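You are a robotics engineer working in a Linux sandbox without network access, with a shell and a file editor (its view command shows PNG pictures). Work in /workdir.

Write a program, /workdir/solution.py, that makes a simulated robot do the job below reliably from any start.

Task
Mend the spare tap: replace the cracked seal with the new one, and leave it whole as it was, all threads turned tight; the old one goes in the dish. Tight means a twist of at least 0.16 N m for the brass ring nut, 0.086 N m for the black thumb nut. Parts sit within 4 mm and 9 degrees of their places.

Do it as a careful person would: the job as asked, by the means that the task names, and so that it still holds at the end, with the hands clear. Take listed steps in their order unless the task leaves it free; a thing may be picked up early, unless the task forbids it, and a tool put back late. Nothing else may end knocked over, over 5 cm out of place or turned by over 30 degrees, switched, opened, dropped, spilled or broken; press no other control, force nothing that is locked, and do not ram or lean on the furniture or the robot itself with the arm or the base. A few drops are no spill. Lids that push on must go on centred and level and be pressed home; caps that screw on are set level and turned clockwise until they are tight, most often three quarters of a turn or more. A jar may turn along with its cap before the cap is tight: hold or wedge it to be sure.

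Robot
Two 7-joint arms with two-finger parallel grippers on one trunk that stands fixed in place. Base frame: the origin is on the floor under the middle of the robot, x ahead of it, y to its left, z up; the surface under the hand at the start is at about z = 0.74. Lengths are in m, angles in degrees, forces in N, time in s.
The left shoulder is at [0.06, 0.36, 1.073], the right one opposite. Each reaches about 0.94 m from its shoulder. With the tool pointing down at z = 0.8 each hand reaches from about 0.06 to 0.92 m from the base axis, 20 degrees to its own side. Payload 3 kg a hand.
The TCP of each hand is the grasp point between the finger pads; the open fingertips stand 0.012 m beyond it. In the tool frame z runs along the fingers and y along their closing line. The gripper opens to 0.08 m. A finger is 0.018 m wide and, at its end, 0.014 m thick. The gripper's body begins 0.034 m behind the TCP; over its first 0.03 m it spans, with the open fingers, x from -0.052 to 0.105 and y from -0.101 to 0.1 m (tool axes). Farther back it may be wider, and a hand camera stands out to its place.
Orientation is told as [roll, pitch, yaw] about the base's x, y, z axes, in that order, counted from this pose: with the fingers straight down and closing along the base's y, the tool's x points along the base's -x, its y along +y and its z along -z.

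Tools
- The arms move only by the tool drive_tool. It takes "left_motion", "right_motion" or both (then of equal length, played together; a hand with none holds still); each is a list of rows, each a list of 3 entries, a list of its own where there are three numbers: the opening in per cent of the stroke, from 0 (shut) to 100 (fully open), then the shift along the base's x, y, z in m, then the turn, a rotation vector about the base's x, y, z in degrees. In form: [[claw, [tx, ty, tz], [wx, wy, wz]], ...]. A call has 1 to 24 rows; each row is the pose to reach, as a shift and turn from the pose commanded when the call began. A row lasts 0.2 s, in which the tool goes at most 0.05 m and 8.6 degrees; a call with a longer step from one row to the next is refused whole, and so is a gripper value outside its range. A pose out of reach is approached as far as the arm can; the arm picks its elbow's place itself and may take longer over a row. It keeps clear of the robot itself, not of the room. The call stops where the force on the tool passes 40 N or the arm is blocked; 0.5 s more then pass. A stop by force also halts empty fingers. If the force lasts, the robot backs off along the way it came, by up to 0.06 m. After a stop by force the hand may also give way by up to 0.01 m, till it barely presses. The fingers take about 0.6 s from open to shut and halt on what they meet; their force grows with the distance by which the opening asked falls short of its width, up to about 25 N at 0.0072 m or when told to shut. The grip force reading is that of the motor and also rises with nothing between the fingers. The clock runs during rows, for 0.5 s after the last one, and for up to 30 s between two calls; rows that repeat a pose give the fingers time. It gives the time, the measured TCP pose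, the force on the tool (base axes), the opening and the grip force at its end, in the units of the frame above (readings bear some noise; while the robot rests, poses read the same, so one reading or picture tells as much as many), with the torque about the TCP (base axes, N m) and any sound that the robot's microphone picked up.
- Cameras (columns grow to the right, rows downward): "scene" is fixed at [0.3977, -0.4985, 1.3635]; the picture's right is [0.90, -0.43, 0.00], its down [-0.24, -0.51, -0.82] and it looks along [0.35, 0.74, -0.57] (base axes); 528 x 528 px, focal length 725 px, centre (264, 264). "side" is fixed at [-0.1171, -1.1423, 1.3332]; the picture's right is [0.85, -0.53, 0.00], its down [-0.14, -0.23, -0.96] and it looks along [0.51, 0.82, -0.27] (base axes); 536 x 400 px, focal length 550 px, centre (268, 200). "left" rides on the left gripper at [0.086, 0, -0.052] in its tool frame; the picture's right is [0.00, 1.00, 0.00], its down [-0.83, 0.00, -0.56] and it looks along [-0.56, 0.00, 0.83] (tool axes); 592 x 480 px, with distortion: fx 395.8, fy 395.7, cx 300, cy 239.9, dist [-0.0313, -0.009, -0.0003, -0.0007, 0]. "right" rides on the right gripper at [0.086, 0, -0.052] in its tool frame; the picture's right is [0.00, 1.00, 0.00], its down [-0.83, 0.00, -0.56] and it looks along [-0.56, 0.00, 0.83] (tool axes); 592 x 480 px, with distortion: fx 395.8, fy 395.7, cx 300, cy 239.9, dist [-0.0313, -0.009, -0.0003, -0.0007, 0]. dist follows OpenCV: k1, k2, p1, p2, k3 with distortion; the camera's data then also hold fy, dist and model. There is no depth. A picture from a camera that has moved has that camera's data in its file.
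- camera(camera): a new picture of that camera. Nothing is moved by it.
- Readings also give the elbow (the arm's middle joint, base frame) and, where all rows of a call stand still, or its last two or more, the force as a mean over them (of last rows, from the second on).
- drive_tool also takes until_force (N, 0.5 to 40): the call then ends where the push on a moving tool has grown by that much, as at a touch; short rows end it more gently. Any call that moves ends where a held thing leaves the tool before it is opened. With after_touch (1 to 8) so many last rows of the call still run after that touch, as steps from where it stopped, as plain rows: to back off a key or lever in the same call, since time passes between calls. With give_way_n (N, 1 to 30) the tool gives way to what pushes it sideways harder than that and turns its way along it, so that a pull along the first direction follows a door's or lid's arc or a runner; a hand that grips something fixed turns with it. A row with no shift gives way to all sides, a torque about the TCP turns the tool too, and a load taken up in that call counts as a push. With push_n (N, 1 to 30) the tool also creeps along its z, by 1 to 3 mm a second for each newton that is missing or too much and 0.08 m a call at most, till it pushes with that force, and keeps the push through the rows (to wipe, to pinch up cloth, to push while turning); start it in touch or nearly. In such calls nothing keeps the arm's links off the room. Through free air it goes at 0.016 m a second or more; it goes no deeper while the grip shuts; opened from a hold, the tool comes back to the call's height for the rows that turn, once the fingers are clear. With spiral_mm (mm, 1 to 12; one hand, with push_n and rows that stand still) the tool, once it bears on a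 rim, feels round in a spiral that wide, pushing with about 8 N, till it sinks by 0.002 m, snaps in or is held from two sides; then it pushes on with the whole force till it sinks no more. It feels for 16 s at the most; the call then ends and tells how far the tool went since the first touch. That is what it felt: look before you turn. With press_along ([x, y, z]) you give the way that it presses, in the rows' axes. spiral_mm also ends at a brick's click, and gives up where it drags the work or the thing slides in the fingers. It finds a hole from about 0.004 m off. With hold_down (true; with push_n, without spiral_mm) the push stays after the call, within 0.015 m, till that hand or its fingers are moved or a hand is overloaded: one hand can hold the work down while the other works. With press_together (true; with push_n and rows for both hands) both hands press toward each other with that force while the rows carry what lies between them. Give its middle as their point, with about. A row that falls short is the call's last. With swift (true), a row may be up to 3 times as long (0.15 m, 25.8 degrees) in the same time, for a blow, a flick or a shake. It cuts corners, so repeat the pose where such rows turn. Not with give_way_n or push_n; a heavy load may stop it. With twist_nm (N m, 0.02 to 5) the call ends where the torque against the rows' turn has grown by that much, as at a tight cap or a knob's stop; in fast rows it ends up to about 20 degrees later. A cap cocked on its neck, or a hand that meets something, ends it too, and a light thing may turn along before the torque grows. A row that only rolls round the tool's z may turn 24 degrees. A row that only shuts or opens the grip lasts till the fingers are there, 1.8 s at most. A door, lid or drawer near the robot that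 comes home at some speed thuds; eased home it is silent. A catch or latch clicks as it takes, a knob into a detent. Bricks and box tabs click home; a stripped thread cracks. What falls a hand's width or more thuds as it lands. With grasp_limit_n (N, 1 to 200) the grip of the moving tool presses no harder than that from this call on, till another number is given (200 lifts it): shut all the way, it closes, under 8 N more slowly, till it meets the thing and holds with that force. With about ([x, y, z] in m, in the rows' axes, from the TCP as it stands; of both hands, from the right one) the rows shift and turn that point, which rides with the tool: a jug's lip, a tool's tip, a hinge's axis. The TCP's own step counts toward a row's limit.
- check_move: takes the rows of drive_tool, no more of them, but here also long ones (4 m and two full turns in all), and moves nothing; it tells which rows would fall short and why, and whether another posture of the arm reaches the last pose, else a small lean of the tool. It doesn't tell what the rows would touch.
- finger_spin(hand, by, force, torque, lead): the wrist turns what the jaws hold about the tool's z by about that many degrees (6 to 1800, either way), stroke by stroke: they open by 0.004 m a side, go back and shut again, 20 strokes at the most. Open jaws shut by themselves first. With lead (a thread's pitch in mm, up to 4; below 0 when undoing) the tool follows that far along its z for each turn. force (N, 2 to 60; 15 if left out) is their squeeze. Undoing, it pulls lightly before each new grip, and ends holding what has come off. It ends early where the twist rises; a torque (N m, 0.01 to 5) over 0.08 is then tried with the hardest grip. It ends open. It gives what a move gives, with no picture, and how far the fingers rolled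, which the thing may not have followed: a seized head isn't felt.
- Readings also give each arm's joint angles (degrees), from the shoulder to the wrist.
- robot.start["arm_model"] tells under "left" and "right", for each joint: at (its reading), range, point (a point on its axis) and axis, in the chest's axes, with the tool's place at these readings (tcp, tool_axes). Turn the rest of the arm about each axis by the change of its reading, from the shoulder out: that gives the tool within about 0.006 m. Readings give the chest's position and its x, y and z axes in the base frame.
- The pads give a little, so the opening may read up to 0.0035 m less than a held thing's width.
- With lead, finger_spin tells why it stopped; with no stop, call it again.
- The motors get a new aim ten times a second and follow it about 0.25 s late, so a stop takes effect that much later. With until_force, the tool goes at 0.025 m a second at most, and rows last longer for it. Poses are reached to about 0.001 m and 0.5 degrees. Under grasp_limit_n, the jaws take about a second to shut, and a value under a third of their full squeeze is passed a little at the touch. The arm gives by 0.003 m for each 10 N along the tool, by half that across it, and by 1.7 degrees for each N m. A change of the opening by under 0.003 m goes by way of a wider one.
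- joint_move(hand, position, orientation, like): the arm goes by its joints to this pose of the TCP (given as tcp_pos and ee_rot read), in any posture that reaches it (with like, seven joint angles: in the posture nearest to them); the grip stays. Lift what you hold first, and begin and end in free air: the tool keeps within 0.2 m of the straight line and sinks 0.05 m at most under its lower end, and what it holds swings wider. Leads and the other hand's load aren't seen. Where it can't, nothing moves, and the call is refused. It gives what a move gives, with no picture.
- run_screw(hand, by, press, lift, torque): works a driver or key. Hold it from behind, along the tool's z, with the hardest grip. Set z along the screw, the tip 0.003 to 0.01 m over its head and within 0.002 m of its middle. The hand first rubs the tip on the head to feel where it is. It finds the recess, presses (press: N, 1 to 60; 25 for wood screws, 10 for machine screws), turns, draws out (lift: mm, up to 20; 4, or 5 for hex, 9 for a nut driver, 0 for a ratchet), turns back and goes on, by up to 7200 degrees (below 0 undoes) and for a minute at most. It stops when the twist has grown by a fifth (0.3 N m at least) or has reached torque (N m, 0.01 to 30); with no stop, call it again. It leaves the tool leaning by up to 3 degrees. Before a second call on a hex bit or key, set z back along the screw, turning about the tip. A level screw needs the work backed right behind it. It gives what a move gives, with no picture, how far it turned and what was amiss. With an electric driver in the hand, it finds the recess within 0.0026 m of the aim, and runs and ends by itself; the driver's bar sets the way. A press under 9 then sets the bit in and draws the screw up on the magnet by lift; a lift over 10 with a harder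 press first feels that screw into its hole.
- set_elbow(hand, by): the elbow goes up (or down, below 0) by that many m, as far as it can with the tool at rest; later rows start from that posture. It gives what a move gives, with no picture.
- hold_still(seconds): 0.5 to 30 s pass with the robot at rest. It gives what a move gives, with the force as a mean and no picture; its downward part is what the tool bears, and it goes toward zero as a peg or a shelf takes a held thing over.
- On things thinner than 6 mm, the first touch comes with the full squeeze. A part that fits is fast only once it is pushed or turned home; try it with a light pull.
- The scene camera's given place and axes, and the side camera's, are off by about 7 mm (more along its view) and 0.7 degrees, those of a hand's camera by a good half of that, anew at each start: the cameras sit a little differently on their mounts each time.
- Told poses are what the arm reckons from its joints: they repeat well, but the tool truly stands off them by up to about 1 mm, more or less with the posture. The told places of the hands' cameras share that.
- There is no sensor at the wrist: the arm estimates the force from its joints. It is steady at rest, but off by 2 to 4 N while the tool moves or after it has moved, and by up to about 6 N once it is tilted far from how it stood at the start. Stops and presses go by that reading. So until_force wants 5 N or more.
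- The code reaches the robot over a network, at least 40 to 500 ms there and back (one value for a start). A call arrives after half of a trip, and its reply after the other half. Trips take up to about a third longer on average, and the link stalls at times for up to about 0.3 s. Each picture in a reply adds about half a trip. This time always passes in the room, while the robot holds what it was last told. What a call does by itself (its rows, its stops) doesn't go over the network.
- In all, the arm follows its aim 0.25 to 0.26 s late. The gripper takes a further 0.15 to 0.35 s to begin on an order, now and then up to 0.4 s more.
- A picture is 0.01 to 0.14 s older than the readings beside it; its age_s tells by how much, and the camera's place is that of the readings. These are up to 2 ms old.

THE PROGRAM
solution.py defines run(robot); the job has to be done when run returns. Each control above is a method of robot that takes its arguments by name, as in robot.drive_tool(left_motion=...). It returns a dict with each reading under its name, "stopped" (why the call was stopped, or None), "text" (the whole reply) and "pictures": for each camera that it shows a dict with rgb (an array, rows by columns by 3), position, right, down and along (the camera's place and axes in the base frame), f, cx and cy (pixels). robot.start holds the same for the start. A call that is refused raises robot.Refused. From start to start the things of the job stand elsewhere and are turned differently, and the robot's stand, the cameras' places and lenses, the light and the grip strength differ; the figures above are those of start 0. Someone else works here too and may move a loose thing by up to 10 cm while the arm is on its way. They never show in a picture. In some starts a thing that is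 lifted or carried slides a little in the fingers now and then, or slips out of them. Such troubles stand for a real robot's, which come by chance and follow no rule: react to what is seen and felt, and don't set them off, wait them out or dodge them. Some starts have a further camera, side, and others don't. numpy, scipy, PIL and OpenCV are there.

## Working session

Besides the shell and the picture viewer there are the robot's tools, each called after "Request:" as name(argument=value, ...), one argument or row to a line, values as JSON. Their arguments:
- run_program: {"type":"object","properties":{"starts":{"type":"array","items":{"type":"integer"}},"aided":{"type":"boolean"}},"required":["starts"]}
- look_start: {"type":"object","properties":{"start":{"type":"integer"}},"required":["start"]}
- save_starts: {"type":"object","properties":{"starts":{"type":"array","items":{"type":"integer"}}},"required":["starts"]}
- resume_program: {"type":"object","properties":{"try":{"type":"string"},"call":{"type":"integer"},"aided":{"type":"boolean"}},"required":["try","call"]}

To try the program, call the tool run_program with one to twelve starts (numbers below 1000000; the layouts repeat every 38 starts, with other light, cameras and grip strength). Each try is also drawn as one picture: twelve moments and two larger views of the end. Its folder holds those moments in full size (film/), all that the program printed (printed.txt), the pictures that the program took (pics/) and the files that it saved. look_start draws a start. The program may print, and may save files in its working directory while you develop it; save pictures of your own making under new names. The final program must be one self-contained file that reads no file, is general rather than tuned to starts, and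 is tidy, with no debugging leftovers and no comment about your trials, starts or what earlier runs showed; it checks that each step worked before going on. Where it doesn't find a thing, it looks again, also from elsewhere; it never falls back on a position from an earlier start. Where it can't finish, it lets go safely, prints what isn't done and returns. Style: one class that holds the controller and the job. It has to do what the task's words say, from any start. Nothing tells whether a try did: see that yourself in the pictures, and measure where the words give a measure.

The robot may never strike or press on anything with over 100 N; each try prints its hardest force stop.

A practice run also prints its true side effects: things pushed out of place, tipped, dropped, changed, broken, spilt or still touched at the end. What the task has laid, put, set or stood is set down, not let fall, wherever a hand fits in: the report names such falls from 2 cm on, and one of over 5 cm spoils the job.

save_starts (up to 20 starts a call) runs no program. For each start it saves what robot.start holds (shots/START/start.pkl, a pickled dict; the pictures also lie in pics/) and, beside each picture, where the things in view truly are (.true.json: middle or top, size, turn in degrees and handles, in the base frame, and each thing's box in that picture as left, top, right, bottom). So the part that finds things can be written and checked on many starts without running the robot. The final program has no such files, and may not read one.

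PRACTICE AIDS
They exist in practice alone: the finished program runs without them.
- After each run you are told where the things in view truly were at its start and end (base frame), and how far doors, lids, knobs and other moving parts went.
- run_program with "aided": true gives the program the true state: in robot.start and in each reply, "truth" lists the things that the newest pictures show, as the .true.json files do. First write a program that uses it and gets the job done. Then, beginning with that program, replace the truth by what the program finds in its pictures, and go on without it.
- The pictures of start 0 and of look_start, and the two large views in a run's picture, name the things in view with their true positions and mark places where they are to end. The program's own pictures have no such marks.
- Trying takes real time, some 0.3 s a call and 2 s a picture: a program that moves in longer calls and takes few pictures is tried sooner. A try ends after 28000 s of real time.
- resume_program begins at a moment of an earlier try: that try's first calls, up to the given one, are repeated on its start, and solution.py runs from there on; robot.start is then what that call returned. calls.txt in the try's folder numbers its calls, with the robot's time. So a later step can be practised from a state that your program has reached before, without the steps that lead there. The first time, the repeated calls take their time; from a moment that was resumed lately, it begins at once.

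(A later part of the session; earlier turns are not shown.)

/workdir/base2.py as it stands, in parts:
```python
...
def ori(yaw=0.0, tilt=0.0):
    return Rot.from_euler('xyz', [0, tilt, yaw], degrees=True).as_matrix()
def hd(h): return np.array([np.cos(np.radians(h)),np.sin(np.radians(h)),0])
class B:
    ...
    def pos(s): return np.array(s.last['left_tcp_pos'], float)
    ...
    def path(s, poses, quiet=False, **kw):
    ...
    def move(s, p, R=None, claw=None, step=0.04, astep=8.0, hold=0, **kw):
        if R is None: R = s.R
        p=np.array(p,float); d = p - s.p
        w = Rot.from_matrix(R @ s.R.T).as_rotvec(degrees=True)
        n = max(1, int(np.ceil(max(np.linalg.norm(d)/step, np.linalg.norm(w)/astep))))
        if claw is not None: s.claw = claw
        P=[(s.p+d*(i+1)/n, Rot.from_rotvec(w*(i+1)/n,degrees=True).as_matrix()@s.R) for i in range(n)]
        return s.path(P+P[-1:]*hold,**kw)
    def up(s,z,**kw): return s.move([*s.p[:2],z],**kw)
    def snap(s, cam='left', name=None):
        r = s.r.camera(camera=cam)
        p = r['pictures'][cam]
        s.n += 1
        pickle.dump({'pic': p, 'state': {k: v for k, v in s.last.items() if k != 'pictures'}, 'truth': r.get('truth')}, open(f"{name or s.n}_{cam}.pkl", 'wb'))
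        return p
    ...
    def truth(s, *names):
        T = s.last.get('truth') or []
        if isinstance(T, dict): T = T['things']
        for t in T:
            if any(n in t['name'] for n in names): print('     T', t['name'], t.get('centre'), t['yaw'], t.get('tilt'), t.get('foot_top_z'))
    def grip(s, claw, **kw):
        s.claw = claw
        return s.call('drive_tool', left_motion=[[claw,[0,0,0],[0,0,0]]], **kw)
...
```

```bash
cd /workdir; cat runs/015_start1/printed.txt | cut -c1-200
```

```text
[479.3] move: p=[0.796, 0.1151, 0.92] r=[-0.1, 0.2, 0.0] F=[0.2, -0.2, 2.8] T=[0.0, -0.08, 0.09] w=0.0801 gf=0.1 q=[31.7, 55.3, -23.5, 59.0, 20.6, 69.5, 10.2] stop=None
cmd [0.2 0.  0. ] meas [0.4 0.  0.1] [-0.1, 0.2, 0.0] [31.7, 55.3, -23.5, 59.0, 20.6, 69.5, 10.2]
cmd [0.4 0.  0. ] meas [0.4 0.  0.1] [-0.1, 0.2, 0.0] [31.7, 55.3, -23.5, 59.0, 20.6, 69.5, 10.2]
cmd [0.6 0.  0. ] meas [0.4 0.  0.1] [-0.1, 0.2, 0.0] [31.7, 55.3, -23.5, 59.0, 20.6, 69.5, 10.2]
cmd [0.8 0.  0. ] meas [1.1 0.3 0.1] [-0.1, 0.2, 0.0] [31.6, 55.6, -23.5, 58.5, 20.6, 69.7, 10.2]
cmd [1. 0. 0.] meas [1.1 0.3 0.2] [-0.1, 0.2, 0.0] [31.6, 55.5, -23.5, 58.6, 20.6, 69.7, 10.2]
cmd [1.2 0.  0. ] meas [1.1 0.3 0.2] [-0.1, 0.2, 0.0] [31.6, 55.5, -23.5, 58.6, 20.6, 69.7, 10.2]
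cmd [1.4 0.  0. ] meas [1.1 0.4 0.2] [-0.1, 0.2, 0.0] [31.6, 55.5, -23.5, 58.6, 20.6, 69.7, 10.2]
cmd [1.6 0.  0. ] meas [1.1 0.3 0.2] [-0.1, 0.2, 0.0] [31.6, 55.5, -23.5, 58.6, 20.6, 69.7, 10.2]
cmd [1.8 0.  0. ] meas [1.1 0.3 0.2] [-0.1, 0.2, 0.0] [31.6, 55.5, -23.5, 58.6, 20.6, 69.7, 10.2]
cmd [2. 0. 0.] meas [ 2.1  0.4 -0.2] [-0.1, 0.2, 0.0] [31.4, 55.8, -23.4, 58.1, 20.6, 69.9, 10.3]
cmd [2.2 0.  0. ] meas [2.1 0.4 0. ] [-0.1, 0.2, 0.0] [31.4, 55.8, -23.4, 58.1, 20.6, 69.9, 10.3]
cmd [2. 0. 0.] meas [2.1 0.4 0. ] [-0.1, 0.2, 0.0] [31.4, 55.8, -23.4, 58.1, 20.6, 69.9, 10.3]
cmd [1.8 0.  0. ] meas [2.1 0.4 0. ] [-0.1, 0.2, 0.0] [31.4, 55.8, -23.4, 58.1, 20.6, 69.9, 10.3]
cmd [1.6 0.  0. ] meas [2.1 0.4 0. ] [-0.1, 0.2, 0.0] [31.4, 55.8, -23.4, 58.1, 20.6, 69.9, 10.3]
cmd [1.4 0.  0. ] meas [0.9 0.4 0.2] [-0.1, 0.2, 0.0] [31.6, 55.5, -23.4, 58.6, 20.6, 69.7, 10.3]
cmd [1.2 0.  0. ] meas [0.9 0.4 0. ] [-0.1, 0.2, 0.0] [31.6, 55.5, -23.4, 58.6, 20.6, 69.7, 10.3]
cmd [1. 0. 0.] meas [0.9 0.4 0.1] [-0.1, 0.2, 0.0] [31.6, 55.5, -23.4, 58.6, 20.6, 69.7, 10.3]
cmd [0.8 0.  0. ] meas [0.9 0.4 0.1] [-0.1, 0.2, 0.0] [31.6, 55.5, -23.4, 58.6, 20.6, 69.7, 10.3]
cmd [0.6 0.  0. ] meas [0.9 0.4 0. ] [-0.1, 0.2, 0.0] [31.6, 55.5, -23.4, 58.6, 20.6, 69.7, 10.3]
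cmd [0.4 0.  0. ] meas [-0.1 -0.1  0.2] [-0.1, 0.2, 0.0] [31.7, 55.3, -23.5, 59.1, 20.6, 69.5, 10.2]
cmd [0.2 0.  0. ] meas [-0.1 -0.1 -0.1] [-0.1, 0.2, 0.0] [31.7, 55.3, -23.5, 59.0, 20.6, 69.5, 10.2]
cmd [0. 0. 0.] meas [-0.1 -0.1  0. ] [-0.1, 0.2, 0.0] [31.7, 55.3, -23.5, 59.0, 20.6, 69.5, 10.2]
cmd [0.  0.2 0. ] meas [-0.1 -0.1 -0.1] [-0.1, 0.2, 0.0] [31.7, 55.3, -23.5, 59.0, 20.6, 69.5, 10.2]
cmd [0.  0.4 0. ] meas [-0.1 -0.1  0. ] [-0.1, 0.2, 0.0] [31.7, 55.3, -23.5, 59.0, 20.6, 69.5, 10.2]
cmd [0.  0.6 0. ] meas [0.  1.1 0.1] [-0.1, 0.2, 0.0] [31.7, 55.1, -23.5, 59.4, 20.6, 69.3, 10.1]
cmd [0.  0.8 0. ] meas [ 0.   1.1 -0.1] [-0.1, 0.2, 0.0] [31.7, 55.1, -23.5, 59.3, 20.6, 69.3, 10.1]
cmd [0. 1. 0.] meas [ 0.   1.1 -0.1] [-0.1, 0.2, 0.0] [31.7, 55.1, -23.5, 59.3, 20.6, 69.3, 10.1]
cmd [0.  1.2 0. ] meas [ 0.   1.1 -0.1] [-0.1, 0.2, 0.0] [31.7, 55.1, -23.5, 59.3, 20.6, 69.3, 10.1]
cmd [0.  1.4 0. ] meas [ 0.   1.1 -0.1] [-0.1, 0.2, 0.0] [31.7, 55.1, -23.5, 59.3, 20.6, 69.3, 10.1]
cmd [0.  1.6 0. ] meas [-0.4  1.8  0.1] [-0.1, 0.2, 0.0] [31.7, 55.0, -23.5, 59.7, 20.6, 69.2, 10.0]
cmd [0.  1.8 0. ] meas [-0.4  1.8  0. ] [-0.1, 0.2, 0.0] [31.7, 55.0, -23.5, 59.6, 20.6, 69.2, 10.0]
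cmd [0. 2. 0.] meas [-0.4  1.8  0. ] [-0.1, 0.2, 0.0] [31.7, 55.0, -23.5, 59.6, 20.6, 69.2, 10.0]
cmd [0.  2.2 0. ] meas [-0.4  1.8  0. ] [-0.1, 0.2, 0.0] [31.7, 55.0, -23.5, 59.6, 20.6, 69.2, 10.0]
cmd [0. 2. 0.] meas [-0.4  1.8  0. ] [-0.1, 0.2, 0.0] [31.7, 55.0, -23.5, 59.6, 20.6, 69.2, 10.0]
cmd [0.  1.8 0. ] meas [-0.4  1.8  0. ] [-0.1, 0.2, 0.0] [31.7, 55.0, -23.5, 59.6, 20.6, 69.2, 10.0]
cmd [0.  1.6 0. ] meas [-0.4  1.8  0. ] [-0.1, 0.2, 0.0] [31.7, 55.0, -23.5, 59.6, 20.6, 69.2, 10.0]
cmd [0.  1.4 0. ] meas [-0.4  1.8  0. ] [-0.1, 0.2, 0.0] [31.7, 55.0, -23.5, 59.6, 20.6, 69.2, 10.0]
cmd [0.  1.2 0. ] meas [-0.2  0.9  0. ] [-0.1, 0.2, 0.0] [31.7, 55.1, -23.5, 59.4, 20.6, 69.3, 10.2]
cmd [0. 1. 0.] meas [-0.1  0.8  0.1] [-0.1, 0.2, 0.0] [31.7, 55.1, -23.5, 59.4, 20.6, 69.3, 10.1]
cmd [0.  0.8 0. ] meas [-0.1  0.8  0.1] [-0.1, 0.2, 0.0] [31.7, 55.1, -23.5, 59.4, 20.6, 69.3, 10.1]
cmd [0.  0.6 0. ] meas [-0.1  0.8  0.1] [-0.1, 0.2, 0.0] [31.7, 55.1, -23.5, 59.4, 20.6, 69.3, 10.1]
cmd [0.  0.4 0. ] meas [-0.1  0.8  0.1] [-0.1, 0.2, 0.0] [31.7, 55.1, -23.5, 59.4, 20.6, 69.3, 10.1]
cmd [0.  0.2 0. ] meas [0.1 0.  0.1] [-0.1, 0.2, 0.0] [31.7, 55.3, -23.4, 59.1, 20.6, 69.5, 10.3]
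cmd [0. 0. 0.] meas [ 0.1 -0.1  0.2] [-0.1, 0.2, 0.0] [31.7, 55.3, -23.4, 59.1, 20.6, 69.5, 10.3]
rot [0.1] meas [ 0.1 -0.1  0.2] [-0.1, 0.2, 0.0] [31.7, 55.3, -23.4, 59.1, 20.6, 69.5, 10.3]
rot [0.2] meas [ 0.1 -0.1  0.2] [-0.1, 0.2, 0.0] [31.7, 55.3, -23.4, 59.1, 20.6, 69.5, 10.3]
rot [0.3] meas [ 0.1 -0.1  0.2] [-0.1, 0.2, 0.0] [31.7, 55.3, -23.4, 59.1, 20.6, 69.5, 10.3]
rot [0.4] meas [ 0.1 -0.1  0.2] [-0.1, 0.2, 0.0] [31.7, 55.3, -23.4, 59.1, 20.6, 69.5, 10.3]
rot [0.5] meas [ 0.2 -0.2  0.1] [-0.2, 0.7, -0.1] [31.4, 55.7, -23.2, 58.1, 20.7, 70.3, 10.3]
rot [0.6] meas [0.2 0.  0.2] [-0.2, 0.7, 0.0] [31.3, 55.7, -23.2, 58.1, 20.7, 70.3, 10.3]
rot [0.7] meas [0.2 0.  0.2] [-0.2, 0.7, 0.0] [31.3, 55.7, -23.2, 58.1, 20.7, 70.3, 10.3]
rot [0.8] meas [0.2 0.  0.2] [-0.2, 0.7, 0.0] [31.3, 55.7, -23.2, 58.1, 20.7, 70.3, 10.3]
rot [0.9] meas [0.2 0.  0.2] [-0.2, 0.7, 0.0] [31.3, 55.7, -23.2, 58.1, 20.7, 70.3, 10.3]
rot [0.8] meas [ 0.2 -0.1  0.2] [-0.2, 0.7, 0.0] [31.3, 55.7, -23.2, 58.1, 20.7, 70.3, 10.3]
rot [0.7] meas [0.2 0.  0.2] [-0.2, 0.7, 0.0] [31.3, 55.7, -23.2, 58.1, 20.7, 70.3, 10.3]
rot [0.6] meas [0.2 0.  0.2] [-0.2, 0.7, 0.0] [31.3, 55.7, -23.2, 58.1, 20.7, 70.3, 10.3]
rot [0.5] meas [0.2 0.  0.2] [-0.2, 0.7, 0.0] [31.3, 55.7, -23.2, 58.1, 20.7, 70.3, 10.3]
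rot [0.4] meas [ 0.2 -0.1  0.2] [-0.2, 0.7, 0.0] [31.3, 55.7, -23.2, 58.1, 20.7, 70.3, 10.3]
rot [0.3] meas [0.1 0.1 0.3] [-0.1, 0.2, 0.0] [31.7, 55.2, -23.4, 59.1, 20.6, 69.5, 10.2]
rot [0.2] meas [ 0.1 -0.1  0.2] [-0.1, 0.2, 0.0] [31.7, 55.2, -23.4, 59.1, 20.5, 69.4, 10.2]
rot [0.1] meas [0.1 0.  0.2] [-0.1, 0.2, 0.0] [31.7, 55.2, -23.4, 59.1, 20.5, 69.4, 10.2]
rot [0.] meas [ 0.1 -0.1  0.2] [-0.1, 0.2, 0.0] [31.7, 55.2, -23.4, 59.1, 20.5, 69.4, 10.2]
via z [0. 0. 0.] meas [-0.1  0.  -0.8] [-0.1, 0.2, 0.0] [31.6, 55.3, -23.3, 59.1, 20.5, 69.4, 10.3]
via z [ 0.15 -0.15  0.  ] meas [ 0.1  0.  -0.4] [-0.1, 0.2, 0.0] [31.6, 55.3, -23.2, 59.0, 20.4, 69.4, 10.3]
via z [ 0.3 -0.3  0. ] meas [ 0.1  0.  -0.2] [-0.1, 0.2, 0.0] [31.5, 55.3, -23.1, 59.0, 20.3, 69.4, 10.3]
via z [ 0.45 -0.45  0.  ] meas [ 0.1 -0.1 -0.5] [-0.1, 0.2, 0.0] [31.5, 55.3, -23.0, 59.0, 20.3, 69.4, 10.4]
via z [ 0.6 -0.6  0. ] meas [ 0.5 -0.2 -0.2] [-0.1, 0.2, 0.0] [31.4, 55.3, -22.9, 58.9, 20.2, 69.5, 10.4]
via z [ 0.75 -0.75  0.  ] meas [ 0.9 -0.6 -0.3] [-0.1, 0.2, 0.0] [32.8, 56.0, -25.6, 58.4, 22.6, 70.0, 9.6]
via z [ 0.9 -0.9  0. ] meas [ 0.8 -1.1  0.2] [-0.1, 0.2, 0.0] [32.7, 56.0, -25.5, 58.5, 22.5, 70.0, 9.7]
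via z [ 1.05 -1.05  0.  ] meas [ 0.4 -1.1  0.1] [-0.1, 0.2, 0.0] [32.7, 55.9, -25.4, 58.5, 22.4, 70.0, 9.7]
via z [ 1.2 -1.2  0. ] meas [ 0.7 -1.3 -0.1] [-0.1, 0.2, 0.0] [32.7, 56.0, -25.3, 58.4, 22.3, 70.0, 9.8]
via z [ 1.35 -1.35  0.  ] meas [ 0.9 -0.6  0. ] [-0.1, 0.2, 0.0] [32.5, 56.0, -25.2, 58.4, 22.2, 70.0, 9.7]
via xy [0. 0. 0.] meas [-0.5  0.7 -0.2] [-0.1, 0.2, -0.1] [32.8, 55.4, -25.2, 59.5, 22.1, 69.5, 9.6]
via xy [ 0.15 -0.15  0.  ] meas [-0.5  0.5 -0.3] [-0.1, 0.2, -0.1] [32.7, 55.4, -25.1, 59.4, 22.1, 69.5, 9.6]
via xy [ 0.3 -0.3  0. ] meas [-0.3 -0.5 -0.2] [-0.1, 0.2, -0.1] [32.7, 55.5, -25.0, 59.2, 22.0, 69.6, 9.7]
via xy [ 0.45 -0.45  0.  ] meas [-0.3  0.1 -0.3] [-0.1, 0.2, 0.0] [32.6, 55.5, -24.9, 59.3, 21.9, 69.6, 9.7]
via xy [ 0.6 -0.6  0. ] meas [-0.3 -0.3 -0.1] [-0.1, 0.2, -0.1] [32.5, 55.5, -24.8, 59.2, 21.8, 69.6, 9.8]
via xy [ 0.75 -0.75  0.  ] meas [ 0.5 -0.2 -1. ] [-0.1, 0.2, 0.0] [32.4, 55.7, -24.7, 58.8, 21.7, 69.7, 9.8]
via xy [ 0.9 -0.9  0. ] meas [ 0.  -0.3 -0.2] [-0.1, 0.2, 0.0] [32.4, 55.5, -24.6, 59.1, 21.6, 69.6, 9.9]
via xy [ 1.05 -1.05  0.  ] meas [ 0.2 -0.4 -0.3] [-0.1, 0.2, 0.0] [32.3, 55.5, -24.5, 59.0, 21.6, 69.6, 9.9]
via xy [ 1.2 -1.2  0. ] meas [ 0.3 -0.9  0.1] [-0.1, 0.2, 0.0] [32.2, 55.6, -24.4, 58.8, 21.5, 69.7, 10.0]
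via xy [ 1.35 -1.35  0.  ] meas [ 0.4 -0.6 -1. ] [-0.1, 0.2, 0.0] [32.2, 55.7, -24.3, 58.8, 21.4, 69.6, 10.0]
```

```bash
cd /workdir; cat runs/011_start1/printed.txt | cut -c1-230; tail -22 runs/011_start1/calls.txt
```

```text
[526.6] hold_still: p=[0.8001, 0.4999, 0.9303] r=[-0.1, 29.8, 89.9] F=[-0.2, 0.1, 0.0] T=[0.24, -0.12, 0.27] w=0.0486 gf=22.0 q=[-1.9, 58.6, -31.0, 54.7, 53.5, 88.1, 57.4] stop=None
     T swivel spout [0.764, 0.442, 0.921] -125.0 3 [0.882, 0.96]
[528.0] move: p=[0.7591, 0.5504, 0.9299] r=[0.1, 29.9, 119.8] F=[1.2, 0.1, -0.4] T=[0.26, 0.15, 0.19] w=0.0486 gf=22.1 q=[6.5, 45.1, -38.0, 84.3, 61.8, 69.1, 68.0] stop=None
[529.5] move: p=[0.8005, 0.4903, 0.9296] r=[0.2, 30.1, 90.3] F=[0.6, 1.8, 0.5] T=[0.24, -0.08, 0.18] w=0.0486 gf=22.4 q=[-0.9, 58.1, -31.0, 55.9, 53.7, 87.6, 57.9] stop=None
[530.5] move: p=[0.7907, 0.544, 0.93] r=[0.0, 30.1, 90.1] F=[1.1, -1.2, -0.6] T=[0.37, -0.03, 0.17] w=0.0486 gf=21.8 q=[-6.9, 60.8, -30.5, 50.2, 52.9, 91.0, 56.0] stop=None
[532.0] move: p=[0.7901, 0.5459, 0.8015] r=[-0.2, 29.8, 89.8] F=[1.5, 0.5, 0.9] T=[0.18, 0.04, -0.06] w=0.0486 gf=22.4 q=[-8.5, 71.3, -26.6, 48.7, 53.7, 81.8, 52.0] stop=None
     T swivel spout [0.754, 0.487, 0.789] -124.0 7 [0.744, 0.834]
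[534.1] move: p=[0.789, 0.5449, 0.7807] r=[0.1, 30.1, 89.8] F=[0.0, 0.9, 2.6] T=[0.21, -0.13, 0.3] w=0.0485 gf=21.9 q=[-9.3, 73.8, -25.7, 46.8, 53.6, 81.2, 51.9] stop=stopped in row 7 (left hand): the force on the tool changed by 
     T swivel spout [0.753, 0.485, 0.774] -124.0 0 [0.74, 0.809]
[535.2] drive_tool: p=[0.789, 0.5449, 0.7806] r=[0.1, 30.1, 89.9] F=[0.2, 0.9, 2.6] T=[0.06, 0.04, 0.21] w=0.0716 gf=0.0 q=[-9.3, 73.7, -25.7, 46.8, 53.6, 81.2, 51.9] stop=None
     T swivel spout [0.753, 0.485, 0.774] -124.0 0 [0.74, 0.809]
[536.6] move: p=[0.791, 0.5451, 0.92] r=[0.0, 29.9, 90.0] F=[1.0, 0.4, 1.0] T=[0.14, -0.12, 0.05] w=0.0716 gf=0.1 q=[-8.4, 60.7, -26.7, 50.6, 49.8, 89.1, 56.2] stop=None
[539.7] move: p=[0.7931, 0.1195, 0.8998] r=[0.1, 49.8, 120.4] F=[-0.3, 1.5, 2.0] T=[-0.03, -0.16, 0.15] w=0.0677 gf=0.0 q=[25.8, 42.9, -13.7, 90.0, 86.3, 39.1, 70.6] stop=None
[543.4] move: p=[0.7921, 0.1191, 0.83] r=[0.1, 49.9, 120.2] F=[-1.4, 0.3, 2.9] T=[0.26, -0.02, 0.34] w=0.0677 gf=0.1 q=[23.4, 50.4, -10.6, 86.4, 91.3, 37.7, 63.9] stop=None
[546.1] move: p=[0.7933, 0.1191, 0.7866] r=[0.1, 50.2, 119.7] F=[-1.1, 0.7, 3.0] T=[0.05, 0.01, 0.21] w=0.0677 gf=0.1 q=[21.8, 55.8, -9.0, 82.8, 93.6, 37.5, 60.2] stop=None
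[548.3] drive_tool: p=[0.7932, 0.119, 0.7864] r=[0.1, 50.1, 119.8] F=[-1.2, 0.3, 2.1] T=[0.04, 0.04, 0.22] w=0.0485 gf=21.2 q=[21.8, 55.8, -9.0, 82.9, 93.6, 37.5, 60.3] stop=None
[549.9] hold_still: p=[0.7932, 0.119, 0.7864] r=[0.1, 50.1, 119.7] F=[-1.5, 0.3, 1.9] T=[0.01, 0.01, 0.24] w=0.0485 gf=21.8 q=[21.8, 55.8, -9.0, 82.9, 93.6, 37.5, 60.3] stop=None
     T cracked seal [0.795, 0.115, 0.776] -90.0 0 [0.772, 0.781]
[550.8] move: p=[0.793, 0.119, 0.7895] r=[-0.6, 50.3, 119.7] F=[-1.7, 1.0, 1.3] T=[-0.13, -0.08, 0.04] w=0.0485 gf=21.7 q=[21.9, 55.3, -8.8, 83.3, 94.4, 36.8, 59.6] stop=None
     T cracked seal [0.795, 0.115, 0.779] -90.0 1 [0.774, 0.784]
[551.8] move: p=[0.7936, 0.1193, 0.7932] r=[0.1, 50.1, 120.2] F=[-0.5, 1.4, 1.0] T=[-0.23, 0.1, 0.09] w=0.0485 gf=22.3 q=[21.9, 54.9, -9.0, 83.5, 93.5, 37.1, 60.8] stop=None
     T cracked seal [0.795, 0.115, 0.783] -90.0 0 [0.778, 0.788]
[553.1] move: p=[0.793, 0.1195, 0.7989] r=[-0.1, 49.6, 119.6] F=[1.2, 0.3, -0.7] T=[-0.05, -0.09, 0.05] w=0.0485 gf=21.8 q=[22.2, 54.2, -9.3, 84.0, 92.3, 37.3, 61.6] stop=None
     T cracked seal [0.794, 0.115, 0.788] -90.0 1 [0.784, 0.793]
[554.5] move: p=[0.7928, 0.1192, 0.8109] r=[0.0, 50.2, 120.2] F=[-0.9, 0.8, 0.6] T=[-0.11, -0.07, 0.07] w=0.0485 gf=22.2 q=[22.2, 52.6, -9.2, 85.0, 92.5, 37.2, 61.8] stop=None
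     T cracked seal [0.795, 0.115, 0.8] -90.0 0 [0.796, 0.805]
[556.6] move: p=[0.7926, 0.1198, 0.8293] r=[0.1, 50.2, 120.2] F=[-1.2, 0.3, 1.5] T=[0.03, -0.18, 0.15] w=0.0485 gf=22.0 q=[23.6, 50.6, -11.1, 86.4, 92.1, 38.1, 63.4] stop=None
     T cracked seal [0.794, 0.115, 0.819] -90.0 0 [0.814, 0.824]
[558.6] move: p=[0.7932, 0.1189, 0.8508] r=[-0.2, 49.7, 119.6] F=[-0.7, 0.4, 2.1] T=[0.15, -0.09, 0.08] w=0.0485 gf=21.8 q=[24.2, 48.2, -11.8, 87.5, 89.6, 38.5, 65.7] stop=None
     T cracked seal [0.795, 0.115, 0.84] -90.0 1 [0.835, 0.845]
[560.7] move: p=[0.7931, 0.1192, 0.8694] r=[0.1, 50.2, 120.3] F=[-0.7, -0.6, 1.5] T=[0.06, -0.16, 0.07] w=0.0485 gf=21.9 q=[24.3, 46.1, -11.9, 88.7, 88.9, 38.4, 67.0] stop=None
     T cracked seal [0.795, 0.115, 0.859] -90.0 0 [0.854, 0.864]
[563.5] move: p=[0.7928, 0.1192, 0.9004] r=[-0.1, 49.8, 119.6] F=[0.5, 0.4, 1.5] T=[0.22, -0.01, 0.1] w=0.0485 gf=21.8 q=[25.0, 42.8, -12.8, 90.0, 85.4, 39.1, 70.4] stop=None
     T cracked seal [0.795, 0.115, 0.89] -90.0 1 [0.885, 0.895]
131 535.2 s drive_tool
132 536.6 s drive_tool
133 536.8 s camera
134 539.7 s drive_tool
135 539.9 s camera
136 543.4 s drive_tool
137 543.5 s camera
138 546.1 s drive_tool
139 546.2 s camera
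140 546.5 s camera
141 548.3 s drive_tool
142 549.9 s hold_still
143 550.8 s drive_tool
144 551.8 s drive_tool
145 553.1 s drive_tool
146 554.5 s drive_tool
147 556.6 s drive_tool
148 558.6 s drive_tool
149 560.7 s drive_tool
150 563.5 s drive_tool
151 563.7 s camera
152 563.9 s camera
```

```bash
cd /workdir; cat > e13.py <<'EOF'
def run(robot):
    b = B(robot)
    G=np.array([0.7935,0.1194,0]); R=ori(120,50)
    b.move(G+[0,0,0.87],R)
    def trial(off,amp):
        C=G+off*1e-3
        b.move(C+[0,0,0.846],R,step=0.01,quiet=True)
        P=[]
        n=48
        for i in range(n):
            z=0.8425-0.0045*i/(n-1)
            r=amp*1e-3*[1,0,-1,0][i%4]
            P.append((C+r*hd(i*13.7*1.5)+[0,0,z],R))
        b.path(P,quiet=True)
        print('off',off,'amp',amp,'after wiggle',(b.pos()-G)*1e3,b.last['left_contact_force'],b.last['stopped']); b.truth('cracked')
        r=b.move(C+[0,0,0.828],step=0.004,until_force=5,quiet=True)
        print('      down',(b.pos()-G)*1e3,b.last['left_contact_force'],bool(b.last['stopped'])); b.truth('cracked')
        b.move(C+[0,0,0.846],step=0.005,quiet=True)
    trial(np.zeros(3),0)
    trial(np.zeros(3),1.2)
    for m in (0.6,1.1):
        for a in (-60,30,120,210):
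            trial(hd(a)*m,1.2)
EOF
cat base2.py e13.py > solution.py
```

```text
(no output)
```

Request:
resume_program(
  try="runs/011_start1",
  call=152,
  aided=true,
)

```text
start 1: the program ran to its end; ended at 710 s after 51 calls; force stops 0; side effects: mt worn is still touched; picture: runs/016_start1/film.png
truly, at the start (base frame, m): new seal middle [0.685, 0.039, 0.744], turned -109.0 degrees; swivel spout middle [0.759, 0.063, 0.814], turned -125.0 degrees; chrome handle middle [0.761, 0.115, 0.858], turned -90.0 degrees; brass ring nut middle [0.795, 0.115, 0.832], turned -90.0 degrees; chrome dome middle [0.795, 0.115, 0.845], turned -90.0 degrees; black thumb nut middle [0.795, 0.115, 0.871], turned -90.0 degrees; cracked seal middle [0.795, 0.115, 0.775], turned -90.0 degrees; dish inside top [0.705, 0.261, 0.744], turned -68.0 degrees; short siphon middle [0.76, -0.17, 0.827], turned -90.0 degrees; air valve middle [0.64, -0.19, 0.756], turned -90.0 degrees; wooden valve holder middle [0.64, -0.19, 0.748], turned -90.0 degrees; pump chamber middle [0.725, -0.27, 0.764], turned -90.0 degrees; neck gasket middle [0.635, -0.285, 0.747], turned -90.0 degrees; wooden siphon holder middle [0.76, -0.17, 0.77], turned -90.0 degrees; dish middle [0.705, 0.261, 0.751], turned -68.0 degrees; small pump flask middle [0.76, -0.423, 0.817], turned -90.0 degrees
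truly, at the end (base frame, m): new seal middle [0.685, 0.039, 0.744], turned -109.0 degrees; swivel spout middle [0.753, 0.485, 0.774], turned -124.0 degrees; chrome handle middle [0.686, 0.38, 0.746], turned -90.0 degrees; brass ring nut middle [0.629, 0.191, 0.746], turned -3.0 degrees; chrome dome middle [0.8, 0.38, 0.746], turned -90.0 degrees; black thumb nut middle [0.619, 0.13, 0.747], turned -108.0 degrees; cracked seal middle [0.794, 0.114, 0.834], turned -90.0 degrees; dish inside top [0.705, 0.261, 0.744], turned -68.0 degrees; short siphon middle [0.76, -0.17, 0.827], turned -90.0 degrees; dish middle [0.705, 0.261, 0.751], turned -68.0 degrees; tap leaflet middle [0.95, 0.245, 0.883], turned -93.0 degrees; wooden siphon holder middle [0.76, -0.17, 0.77], turned -90.0 degrees; pump chamber middle [0.725, -0.27, 0.764], turned -90.0 degrees; flask leaflet middle [0.957, -0.245, 0.883], turned -90.0 degrees
5] False
     T cracked seal [0.795, 0.115, 0.818] -90.0 0 [0.813, 0.822]
off [0. 0. 0.] amp 1.2 after wiggle [  0.2   0.3 837.7] [-2.3, 0.2, 1.7] None
     T cracked seal [0.795, 0.115, 0.827] -90.0 0 [0.823, 0.832]
      down [  0.    0.5 827.7] [-0.7, 0.9, 3.4] False
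     T cracked seal [0.795, 0.115, 0.817] -90.0 0 [0.813, 0.822]
off [ 0.3  -0.52  0.  ] amp 1.2 after wiggle [  0.3  -0.2 837.9] [-0.7, 1.6, 3.3] None
     T cracked seal [0.796, 0.115, 0.827] -90.0 0 [0.823, 0.832]
      down [  0.1  -0.1 828.3] [-1.1, 1.7, 2.2] False
     T cracked seal [0.795, 0.115, 0.818] -90.0 0 [0.813, 0.822]
off [0.52 0.3  0.  ] amp 1.2 after wiggle [  0.2   0.4 838.1] [-0.9, 0.2, 2.2] None
     T cracked seal [0.795, 0.115, 0.828] -90.0 0 [0.823, 0.832]
      down [ -0.1   0.5 827.7] [-0.7, 0.2, 2.4] False
     T cracked seal [0.795, 0.116, 0.817] -90.0 0 [0.812, 0.822]
off [-0.3   0.52  0.  ] amp 1.2 after wiggle [ -0.2   0.6 838.2] [-0.7, -2.1, 3.0] None
     T cracked seal [0.795, 0.116, 0.828] -90.0 0 [0.823, 0.832]
      down [ -0.6   0.4 827.8] [-0.3, -0.8, 3.3] False
     T cracked seal [0.795, 0.116, 0.817] -90.0 0 [0.813, 0.822]
off [-0.52 -0.3   0.  ] amp 1.2 after wiggle [ -0.5  -0.2 837.6] [-0.3, -1.1, 3.4] None
     T cracked seal [0.795, 0.115, 0.827] -90.0 0 [0.822, 0.832]
      down [ -0.7   0.  827.6] [-0.3, -0.7, 2.7] False
     T cracked seal [0.794, 0.115, 0.817] -90.0 0 [0.813, 0.822]
off [ 0.55 -0.95  0.  ] amp 1.2 after wiggle [  0.4  -0.6 838.5] [0.0, -0.5, 5.7] None
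     T cracked seal [0.796, 0.115, 0.828] -90.0 0 [0.823, 0.833]
      down [  0.4  -0.3 837.4] [-1.1, 0.7, 0.6] True
     T cracked seal [0.796, 0.115, 0.827] -90.0 2 [0.821, 0.833]
off [0.95 0.55 0.  ] amp 1.2 after wiggle [  0.4   0.3 838.5] [-2.5, -1.4, 5.1] None
     T cracked seal [0.796, 0.115, 0.828] -90.0 2 [0.822, 0.834]
      down [  0.4   0.2 838.2] [0.1, 0.6, 2.3] True
     T cracked seal [0.796, 0.115, 0.828] -90.0 2 [0.822, 0.834]
off [-0.55  0.95  0.  ] amp 1.2 after wiggle [ -0.2   0.4 837.9] [-0.6, -3.0, 2.7] None
     T cracked seal [0.795, 0.115, 0.828] -90.0 2 [0.822, 0.833]
      down [ -0.1   0.7 828. ] [-1.2, -4.2, 4.4] False
     T cracked seal [0.795, 0.115, 0.818] -90.0 2 [0.812, 0.823]
off [-0.95 -0.55  0.  ] amp 1.2 after wiggle [ -0.5  -0.6 837.9] [1.2, 0.5, 2.5] None
     T cracked seal [0.795, 0.114, 0.827] -90.0 2 [0.822, 0.833]
      down [ -0.7  -1.1 838.7] [0.0, -0.5, 3.7] True
     T cracked seal [0.795, 0.114, 0.828] -90.0 2 [0.823, 0.834]
```

```bash
cd /workdir; cat runs/016_start1/printed.txt | cut -c1-200
```

```text
[565.0] move: p=[0.7936, 0.119, 0.8696] r=[0.0, 50.2, 120.2] F=[-0.8, 0.8, 1.2] T=[0.05, -0.16, 0.18] w=0.0485 gf=21.6 q=[23.8, 46.0, -11.2, 88.6, 88.5, 38.1, 67.0] stop=None
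off [0. 0. 0.] amp 0 after wiggle [  0.1   0.2 838.2] [-1.7, 0.3, 2.0] None
     T cracked seal [0.795, 0.115, 0.828] -90.0 0 [0.823, 0.832]
      down [ -0.6  -0.2 828.2] [-1.1, -0.1, 1.5] False
     T cracked seal [0.795, 0.115, 0.818] -90.0 0 [0.813, 0.822]
off [0. 0. 0.] amp 1.2 after wiggle [  0.2   0.3 837.7] [-2.3, 0.2, 1.7] None
     T cracked seal [0.795, 0.115, 0.827] -90.0 0 [0.823, 0.832]
      down [  0.    0.5 827.7] [-0.7, 0.9, 3.4] False
     T cracked seal [0.795, 0.115, 0.817] -90.0 0 [0.813, 0.822]
off [ 0.3  -0.52  0.  ] amp 1.2 after wiggle [  0.3  -0.2 837.9] [-0.7, 1.6, 3.3] None
     T cracked seal [0.796, 0.115, 0.827] -90.0 0 [0.823, 0.832]
      down [  0.1  -0.1 828.3] [-1.1, 1.7, 2.2] False
     T cracked seal [0.795, 0.115, 0.818] -90.0 0 [0.813, 0.822]
off [0.52 0.3  0.  ] amp 1.2 after wiggle [  0.2   0.4 838.1] [-0.9, 0.2, 2.2] None
     T cracked seal [0.795, 0.115, 0.828] -90.0 0 [0.823, 0.832]
      down [ -0.1   0.5 827.7] [-0.7, 0.2, 2.4] False
     T cracked seal [0.795, 0.116, 0.817] -90.0 0 [0.812, 0.822]
off [-0.3   0.52  0.  ] amp 1.2 after wiggle [ -0.2   0.6 838.2] [-0.7, -2.1, 3.0] None
     T cracked seal [0.795, 0.116, 0.828] -90.0 0 [0.823, 0.832]
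      down [ -0.6   0.4 827.8] [-0.3, -0.8, 3.3] False
     T cracked seal [0.795, 0.116, 0.817] -90.0 0 [0.813, 0.822]
off [-0.52 -0.3   0.  ] amp 1.2 after wiggle [ -0.5  -0.2 837.6] [-0.3, -1.1, 3.4] None
     T cracked seal [0.795, 0.115, 0.827] -90.0 0 [0.822, 0.832]
      down [ -0.7   0.  827.6] [-0.3, -0.7, 2.7] False
     T cracked seal [0.794, 0.115, 0.817] -90.0 0 [0.813, 0.822]
off [ 0.55 -0.95  0.  ] amp 1.2 after wiggle [  0.4  -0.6 838.5] [0.0, -0.5, 5.7] None
     T cracked seal [0.796, 0.115, 0.828] -90.0 0 [0.823, 0.833]
      down [  0.4  -0.3 837.4] [-1.1, 0.7, 0.6] True
     T cracked seal [0.796, 0.115, 0.827] -90.0 2 [0.821, 0.833]
off [0.95 0.55 0.  ] amp 1.2 after wiggle [  0.4   0.3 838.5] [-2.5, -1.4, 5.1] None
     T cracked seal [0.796, 0.115, 0.828] -90.0 2 [0.822, 0.834]
      down [  0.4   0.2 838.2] [0.1, 0.6, 2.3] True
     T cracked seal [0.796, 0.115, 0.828] -90.0 2 [0.822, 0.834]
off [-0.55  0.95  0.  ] amp 1.2 after wiggle [ -0.2   0.4 837.9] [-0.6, -3.0, 2.7] None
     T cracked seal [0.795, 0.115, 0.828] -90.0 2 [0.822, 0.833]
      down [ -0.1   0.7 828. ] [-1.2, -4.2, 4.4] False
     T cracked seal [0.795, 0.115, 0.818] -90.0 2 [0.812, 0.823]
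off [-0.95 -0.55  0.  ] amp 1.2 after wiggle [ -0.5  -0.6 837.9] [1.2, 0.5, 2.5] None
     T cracked seal [0.795, 0.114, 0.827] -90.0 2 [0.822, 0.833]
      down [ -0.7  -1.1 838.7] [0.0, -0.5, 3.7] True
     T cracked seal [0.795, 0.114, 0.828] -90.0 2 [0.823, 0.834]
```

```bash
cd /workdir; cat >> base2.py <<'EOF'
    def wiggle(s,C,z0,z1,amp,n=48,yaw=0,**kw):
        R=s.R; P=[]
        for i in range(n):
            r=amp*1e-3*[1,0,-1,0][i%4]
            P.append((np.r_[C[:2],z0+(z1-z0)*i/(n-1)]+r*hd(i*20.5),ori(yaw*np.sin(i*2*np.pi/12))@R))
        P.append((np.r_[C[:2],z1],R))
        return s.path(P,quiet=True,**kw)
    def probe(s,amp=0.0015):
        c=s.p.copy(); m=[]
        for a in (0,180,90,270):
            s.move(c+amp*hd(a),quiet=True); m.append(s.pos()); print('     probe',a,(s.pos()-c)*1e3,s.last['left_contact_force'])
        s.move(c,quiet=True)
        return np.array([(m[0][0]+m[1][0])/2,(m[2][1]+m[3][1])/2,c[2]])
EOF
cat > e14.py <<'EOF'
def run(robot):
    b = B(robot)
    A=np.array([0.7957,0.1151,0]); G=A+0.055*hd(-125); R=ori(-125)
    b.up(0.95); b.move(G+[0,0,0.95],ori(-60)); b.move(G+[0,0,0.92],R,claw=50); b.snap(); b.move(G+[0,0,0.812],step=0.02); b.snap(); b.grip(0); b.snap(); b.truth('spout')
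    b.up(0.816); b.truth('spout'); c=b.probe(); print('centre',(c-G)*1e3); b.snap()
    b.up(0.85,step=0.005); b.truth('spout'); c=b.probe(); print('centre',(c-G)*1e3); b.snap()
    b.up(0.92,step=0.005); b.truth('spout'); b.snap()
    def trial(off,amp):
        C=G+off*1e-3
        b.move(C+[0,0,0.863],R,step=0.01,quiet=True)
        b.wiggle(C,0.859,0.854,amp)
        print('off',off,'amp',amp,'after wiggle',(b.pos()-G)*1e3,b.last['left_contact_force'],b.last['stopped']); b.truth('spout')
        r=b.move(C+[0,0,0.83],step=0.004,until_force=7,quiet=True)
        print('      down',(b.pos()-G)*1e3,b.last['left_contact_force'],bool(b.last['stopped'])); b.truth('spout')
        b.move(C+[0,0,0.863],step=0.005,quiet=True); b.truth('spout')
    trial(np.zeros(3),0)
    trial(np.zeros(3),1.2)
    for m in (0.8,1.4):
        for a in (-125,-35,55,145):
            trial(hd(a)*m,1.5)
    b.snap()
EOF
cat base2.py e14.py > solution.py
```

```text
(no output)
```

Request:
resume_program(
  try="runs/009_start1",
  call=102,
  aided=true,
)

```text
start 1: the program ran to its end; ended at 670 s after 85 calls; force stops 0; side effects: mt spout is still touched; picture: runs/017_start1/film.png
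truly, at the start (base frame, m): new seal middle [0.685, 0.039, 0.744], turned -109.0 degrees; swivel spout middle [0.759, 0.063, 0.814], turned -125.0 degrees; chrome handle middle [0.761, 0.115, 0.858], turned -90.0 degrees; brass ring nut middle [0.795, 0.115, 0.832], turned -90.0 degrees; chrome dome middle [0.795, 0.115, 0.845], turned -90.0 degrees; black thumb nut middle [0.795, 0.115, 0.871], turned -90.0 degrees; cracked seal middle [0.795, 0.115, 0.775], turned -90.0 degrees; dish inside top [0.705, 0.261, 0.744], turned -68.0 degrees; short siphon middle [0.76, -0.17, 0.827], turned -90.0 degrees; air valve middle [0.64, -0.19, 0.756], turned -90.0 degrees; wooden valve holder middle [0.64, -0.19, 0.748], turned -90.0 degrees; pump chamber middle [0.725, -0.27, 0.764], turned -90.0 degrees; neck gasket middle [0.635, -0.285, 0.747], turned -90.0 degrees; wooden siphon holder middle [0.76, -0.17, 0.77], turned -90.0 degrees; dish middle [0.705, 0.261, 0.751], turned -68.0 degrees; small pump flask middle [0.76, -0.423, 0.817], turned -90.0 degrees
truly, at the end (base frame, m): new seal middle [0.685, 0.039, 0.744], turned -109.0 degrees; swivel spout middle [0.757, 0.062, 0.864], turned -125.0 degrees; chrome handle middle [0.686, 0.38, 0.746], turned -90.0 degrees; brass ring nut middle [0.629, 0.191, 0.746], turned -3.0 degrees; chrome dome middle [0.8, 0.38, 0.746], turned -90.0 degrees; black thumb nut middle [0.619, 0.13, 0.747], turned -108.0 degrees; cracked seal middle [0.795, 0.115, 0.775], turned -90.0 degrees; dish inside top [0.705, 0.261, 0.744], turned -68.0 degrees; short siphon middle [0.76, -0.17, 0.827], turned -90.0 degrees; dish middle [0.705, 0.261, 0.751], turned -68.0 degrees; air valve middle [0.64, -0.19, 0.756], turned -90.0 degrees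; tap leaflet middle [0.95, 0.245, 0.883], turned -93.0 degrees; wooden valve holder middle [0.64, -0.19, 0.748], turned -90.0 degrees; wooden siphon holder middle [0.76, -0.17, 0.77], turned -90.0 degrees; neck gasket middle [0.635, -0.285, 0.747], turned -90.0 degrees; pump chamber middle [0.725, -0.27, 0.764], turned -90.0 degrees
63, 0.832] -125.0 1 [0.795, 0.869]
     T swivel spout [0.758, 0.062, 0.865] -125.0 1 [0.829, 0.902]
off [ 0.66 -0.46  0.  ] amp 1.5 after wiggle [  0.75  -0.75 854.4 ] [0.0, 0.6, 1.8] None
     T swivel spout [0.759, 0.062, 0.856] -125.0 2 [0.819, 0.893]
      down [  0.55  -0.45 830.1 ] [1.0, 1.1, 0.1] False
     T swivel spout [0.759, 0.063, 0.832] -125.0 2 [0.795, 0.869]
     T swivel spout [0.759, 0.062, 0.865] -125.0 2 [0.828, 0.902]
off [0.46 0.66 0.  ] amp 1.5 after wiggle [  0.25   0.15 853.3 ] [0.6, -1.3, 1.3] None
     T swivel spout [0.759, 0.063, 0.855] -125.0 2 [0.818, 0.892]
      down [  0.15   0.15 830.  ] [0.8, -0.5, 1.0] False
     T swivel spout [0.759, 0.063, 0.832] -125.0 2 [0.795, 0.869]
     T swivel spout [0.759, 0.063, 0.865] -125.0 2 [0.828, 0.902]
off [-0.66  0.46  0.  ] amp 1.5 after wiggle [ -0.35  -0.15 853.7 ] [1.1, -0.5, 0.3] None
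     T swivel spout [0.758, 0.063, 0.856] -125.0 2 [0.819, 0.893]
      down [ -0.75  -0.05 829.1 ] [1.4, -0.2, 0.4] False
     T swivel spout [0.758, 0.063, 0.831] -125.0 2 [0.794, 0.868]
     T swivel spout [0.758, 0.063, 0.865] -125.0 2 [0.828, 0.902]
off [-0.8  -1.15  0.  ] amp 1.5 after wiggle [ -0.85  -1.25 853.7 ] [0.4, 0.4, 0.3] None
     T swivel spout [0.758, 0.062, 0.856] -125.0 2 [0.818, 0.893]
      down [ -0.15  -0.55 829.8 ] [3.3, 2.8, 1.4] False
     T swivel spout [0.758, 0.062, 0.832] -125.0 2 [0.794, 0.87]
     T swivel spout [0.757, 0.061, 0.864] -125.0 2 [0.827, 0.902]
off [ 1.15 -0.8   0.  ] amp 1.5 after wiggle [  0.85  -1.55 854.1 ] [-0.7, -0.9, 1.7] None
     T swivel spout [0.759, 0.062, 0.856] -125.0 2 [0.818, 0.894]
      down [ -0.05  -0.85 829.8 ] [-0.5, 0.6, 0.3] False
     T swivel spout [0.759, 0.062, 0.832] -125.0 3 [0.792, 0.871]
     T swivel spout [0.76, 0.062, 0.864] -125.0 3 [0.825, 0.903]
off [0.8  1.15 0.  ] amp 1.5 after wiggle [  0.35   0.05 854.7 ] [-0.2, -1.3, 1.6] None
     T swivel spout [0.759, 0.063, 0.856] -125.0 3 [0.817, 0.896]
      down [ -0.15  -0.35 853.4 ] [-0.5, -4.2, 0.8] True
     T swivel spout [0.758, 0.062, 0.854] -124.0 7 [0.809, 0.9]
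     T swivel spout [0.758, 0.062, 0.863] -124.0 7 [0.818, 0.909]
off [-1.15  0.8   0.  ] amp 1.5 after wiggle [ -1.25  -0.05 853.4 ] [0.7, -1.8, 1.0] None
     T swivel spout [0.757, 0.063, 0.855] -124.0 7 [0.809, 0.9]
      down [ -1.55  -1.25 851.8 ] [0.0, -1.6, 0.9] True
     T swivel spout [0.757, 0.061, 0.853] -124.0 8 [0.806, 0.899]
     T swivel spout [0.757, 0.063, 0.864] -124.0 8 [0.817, 0.91]
```

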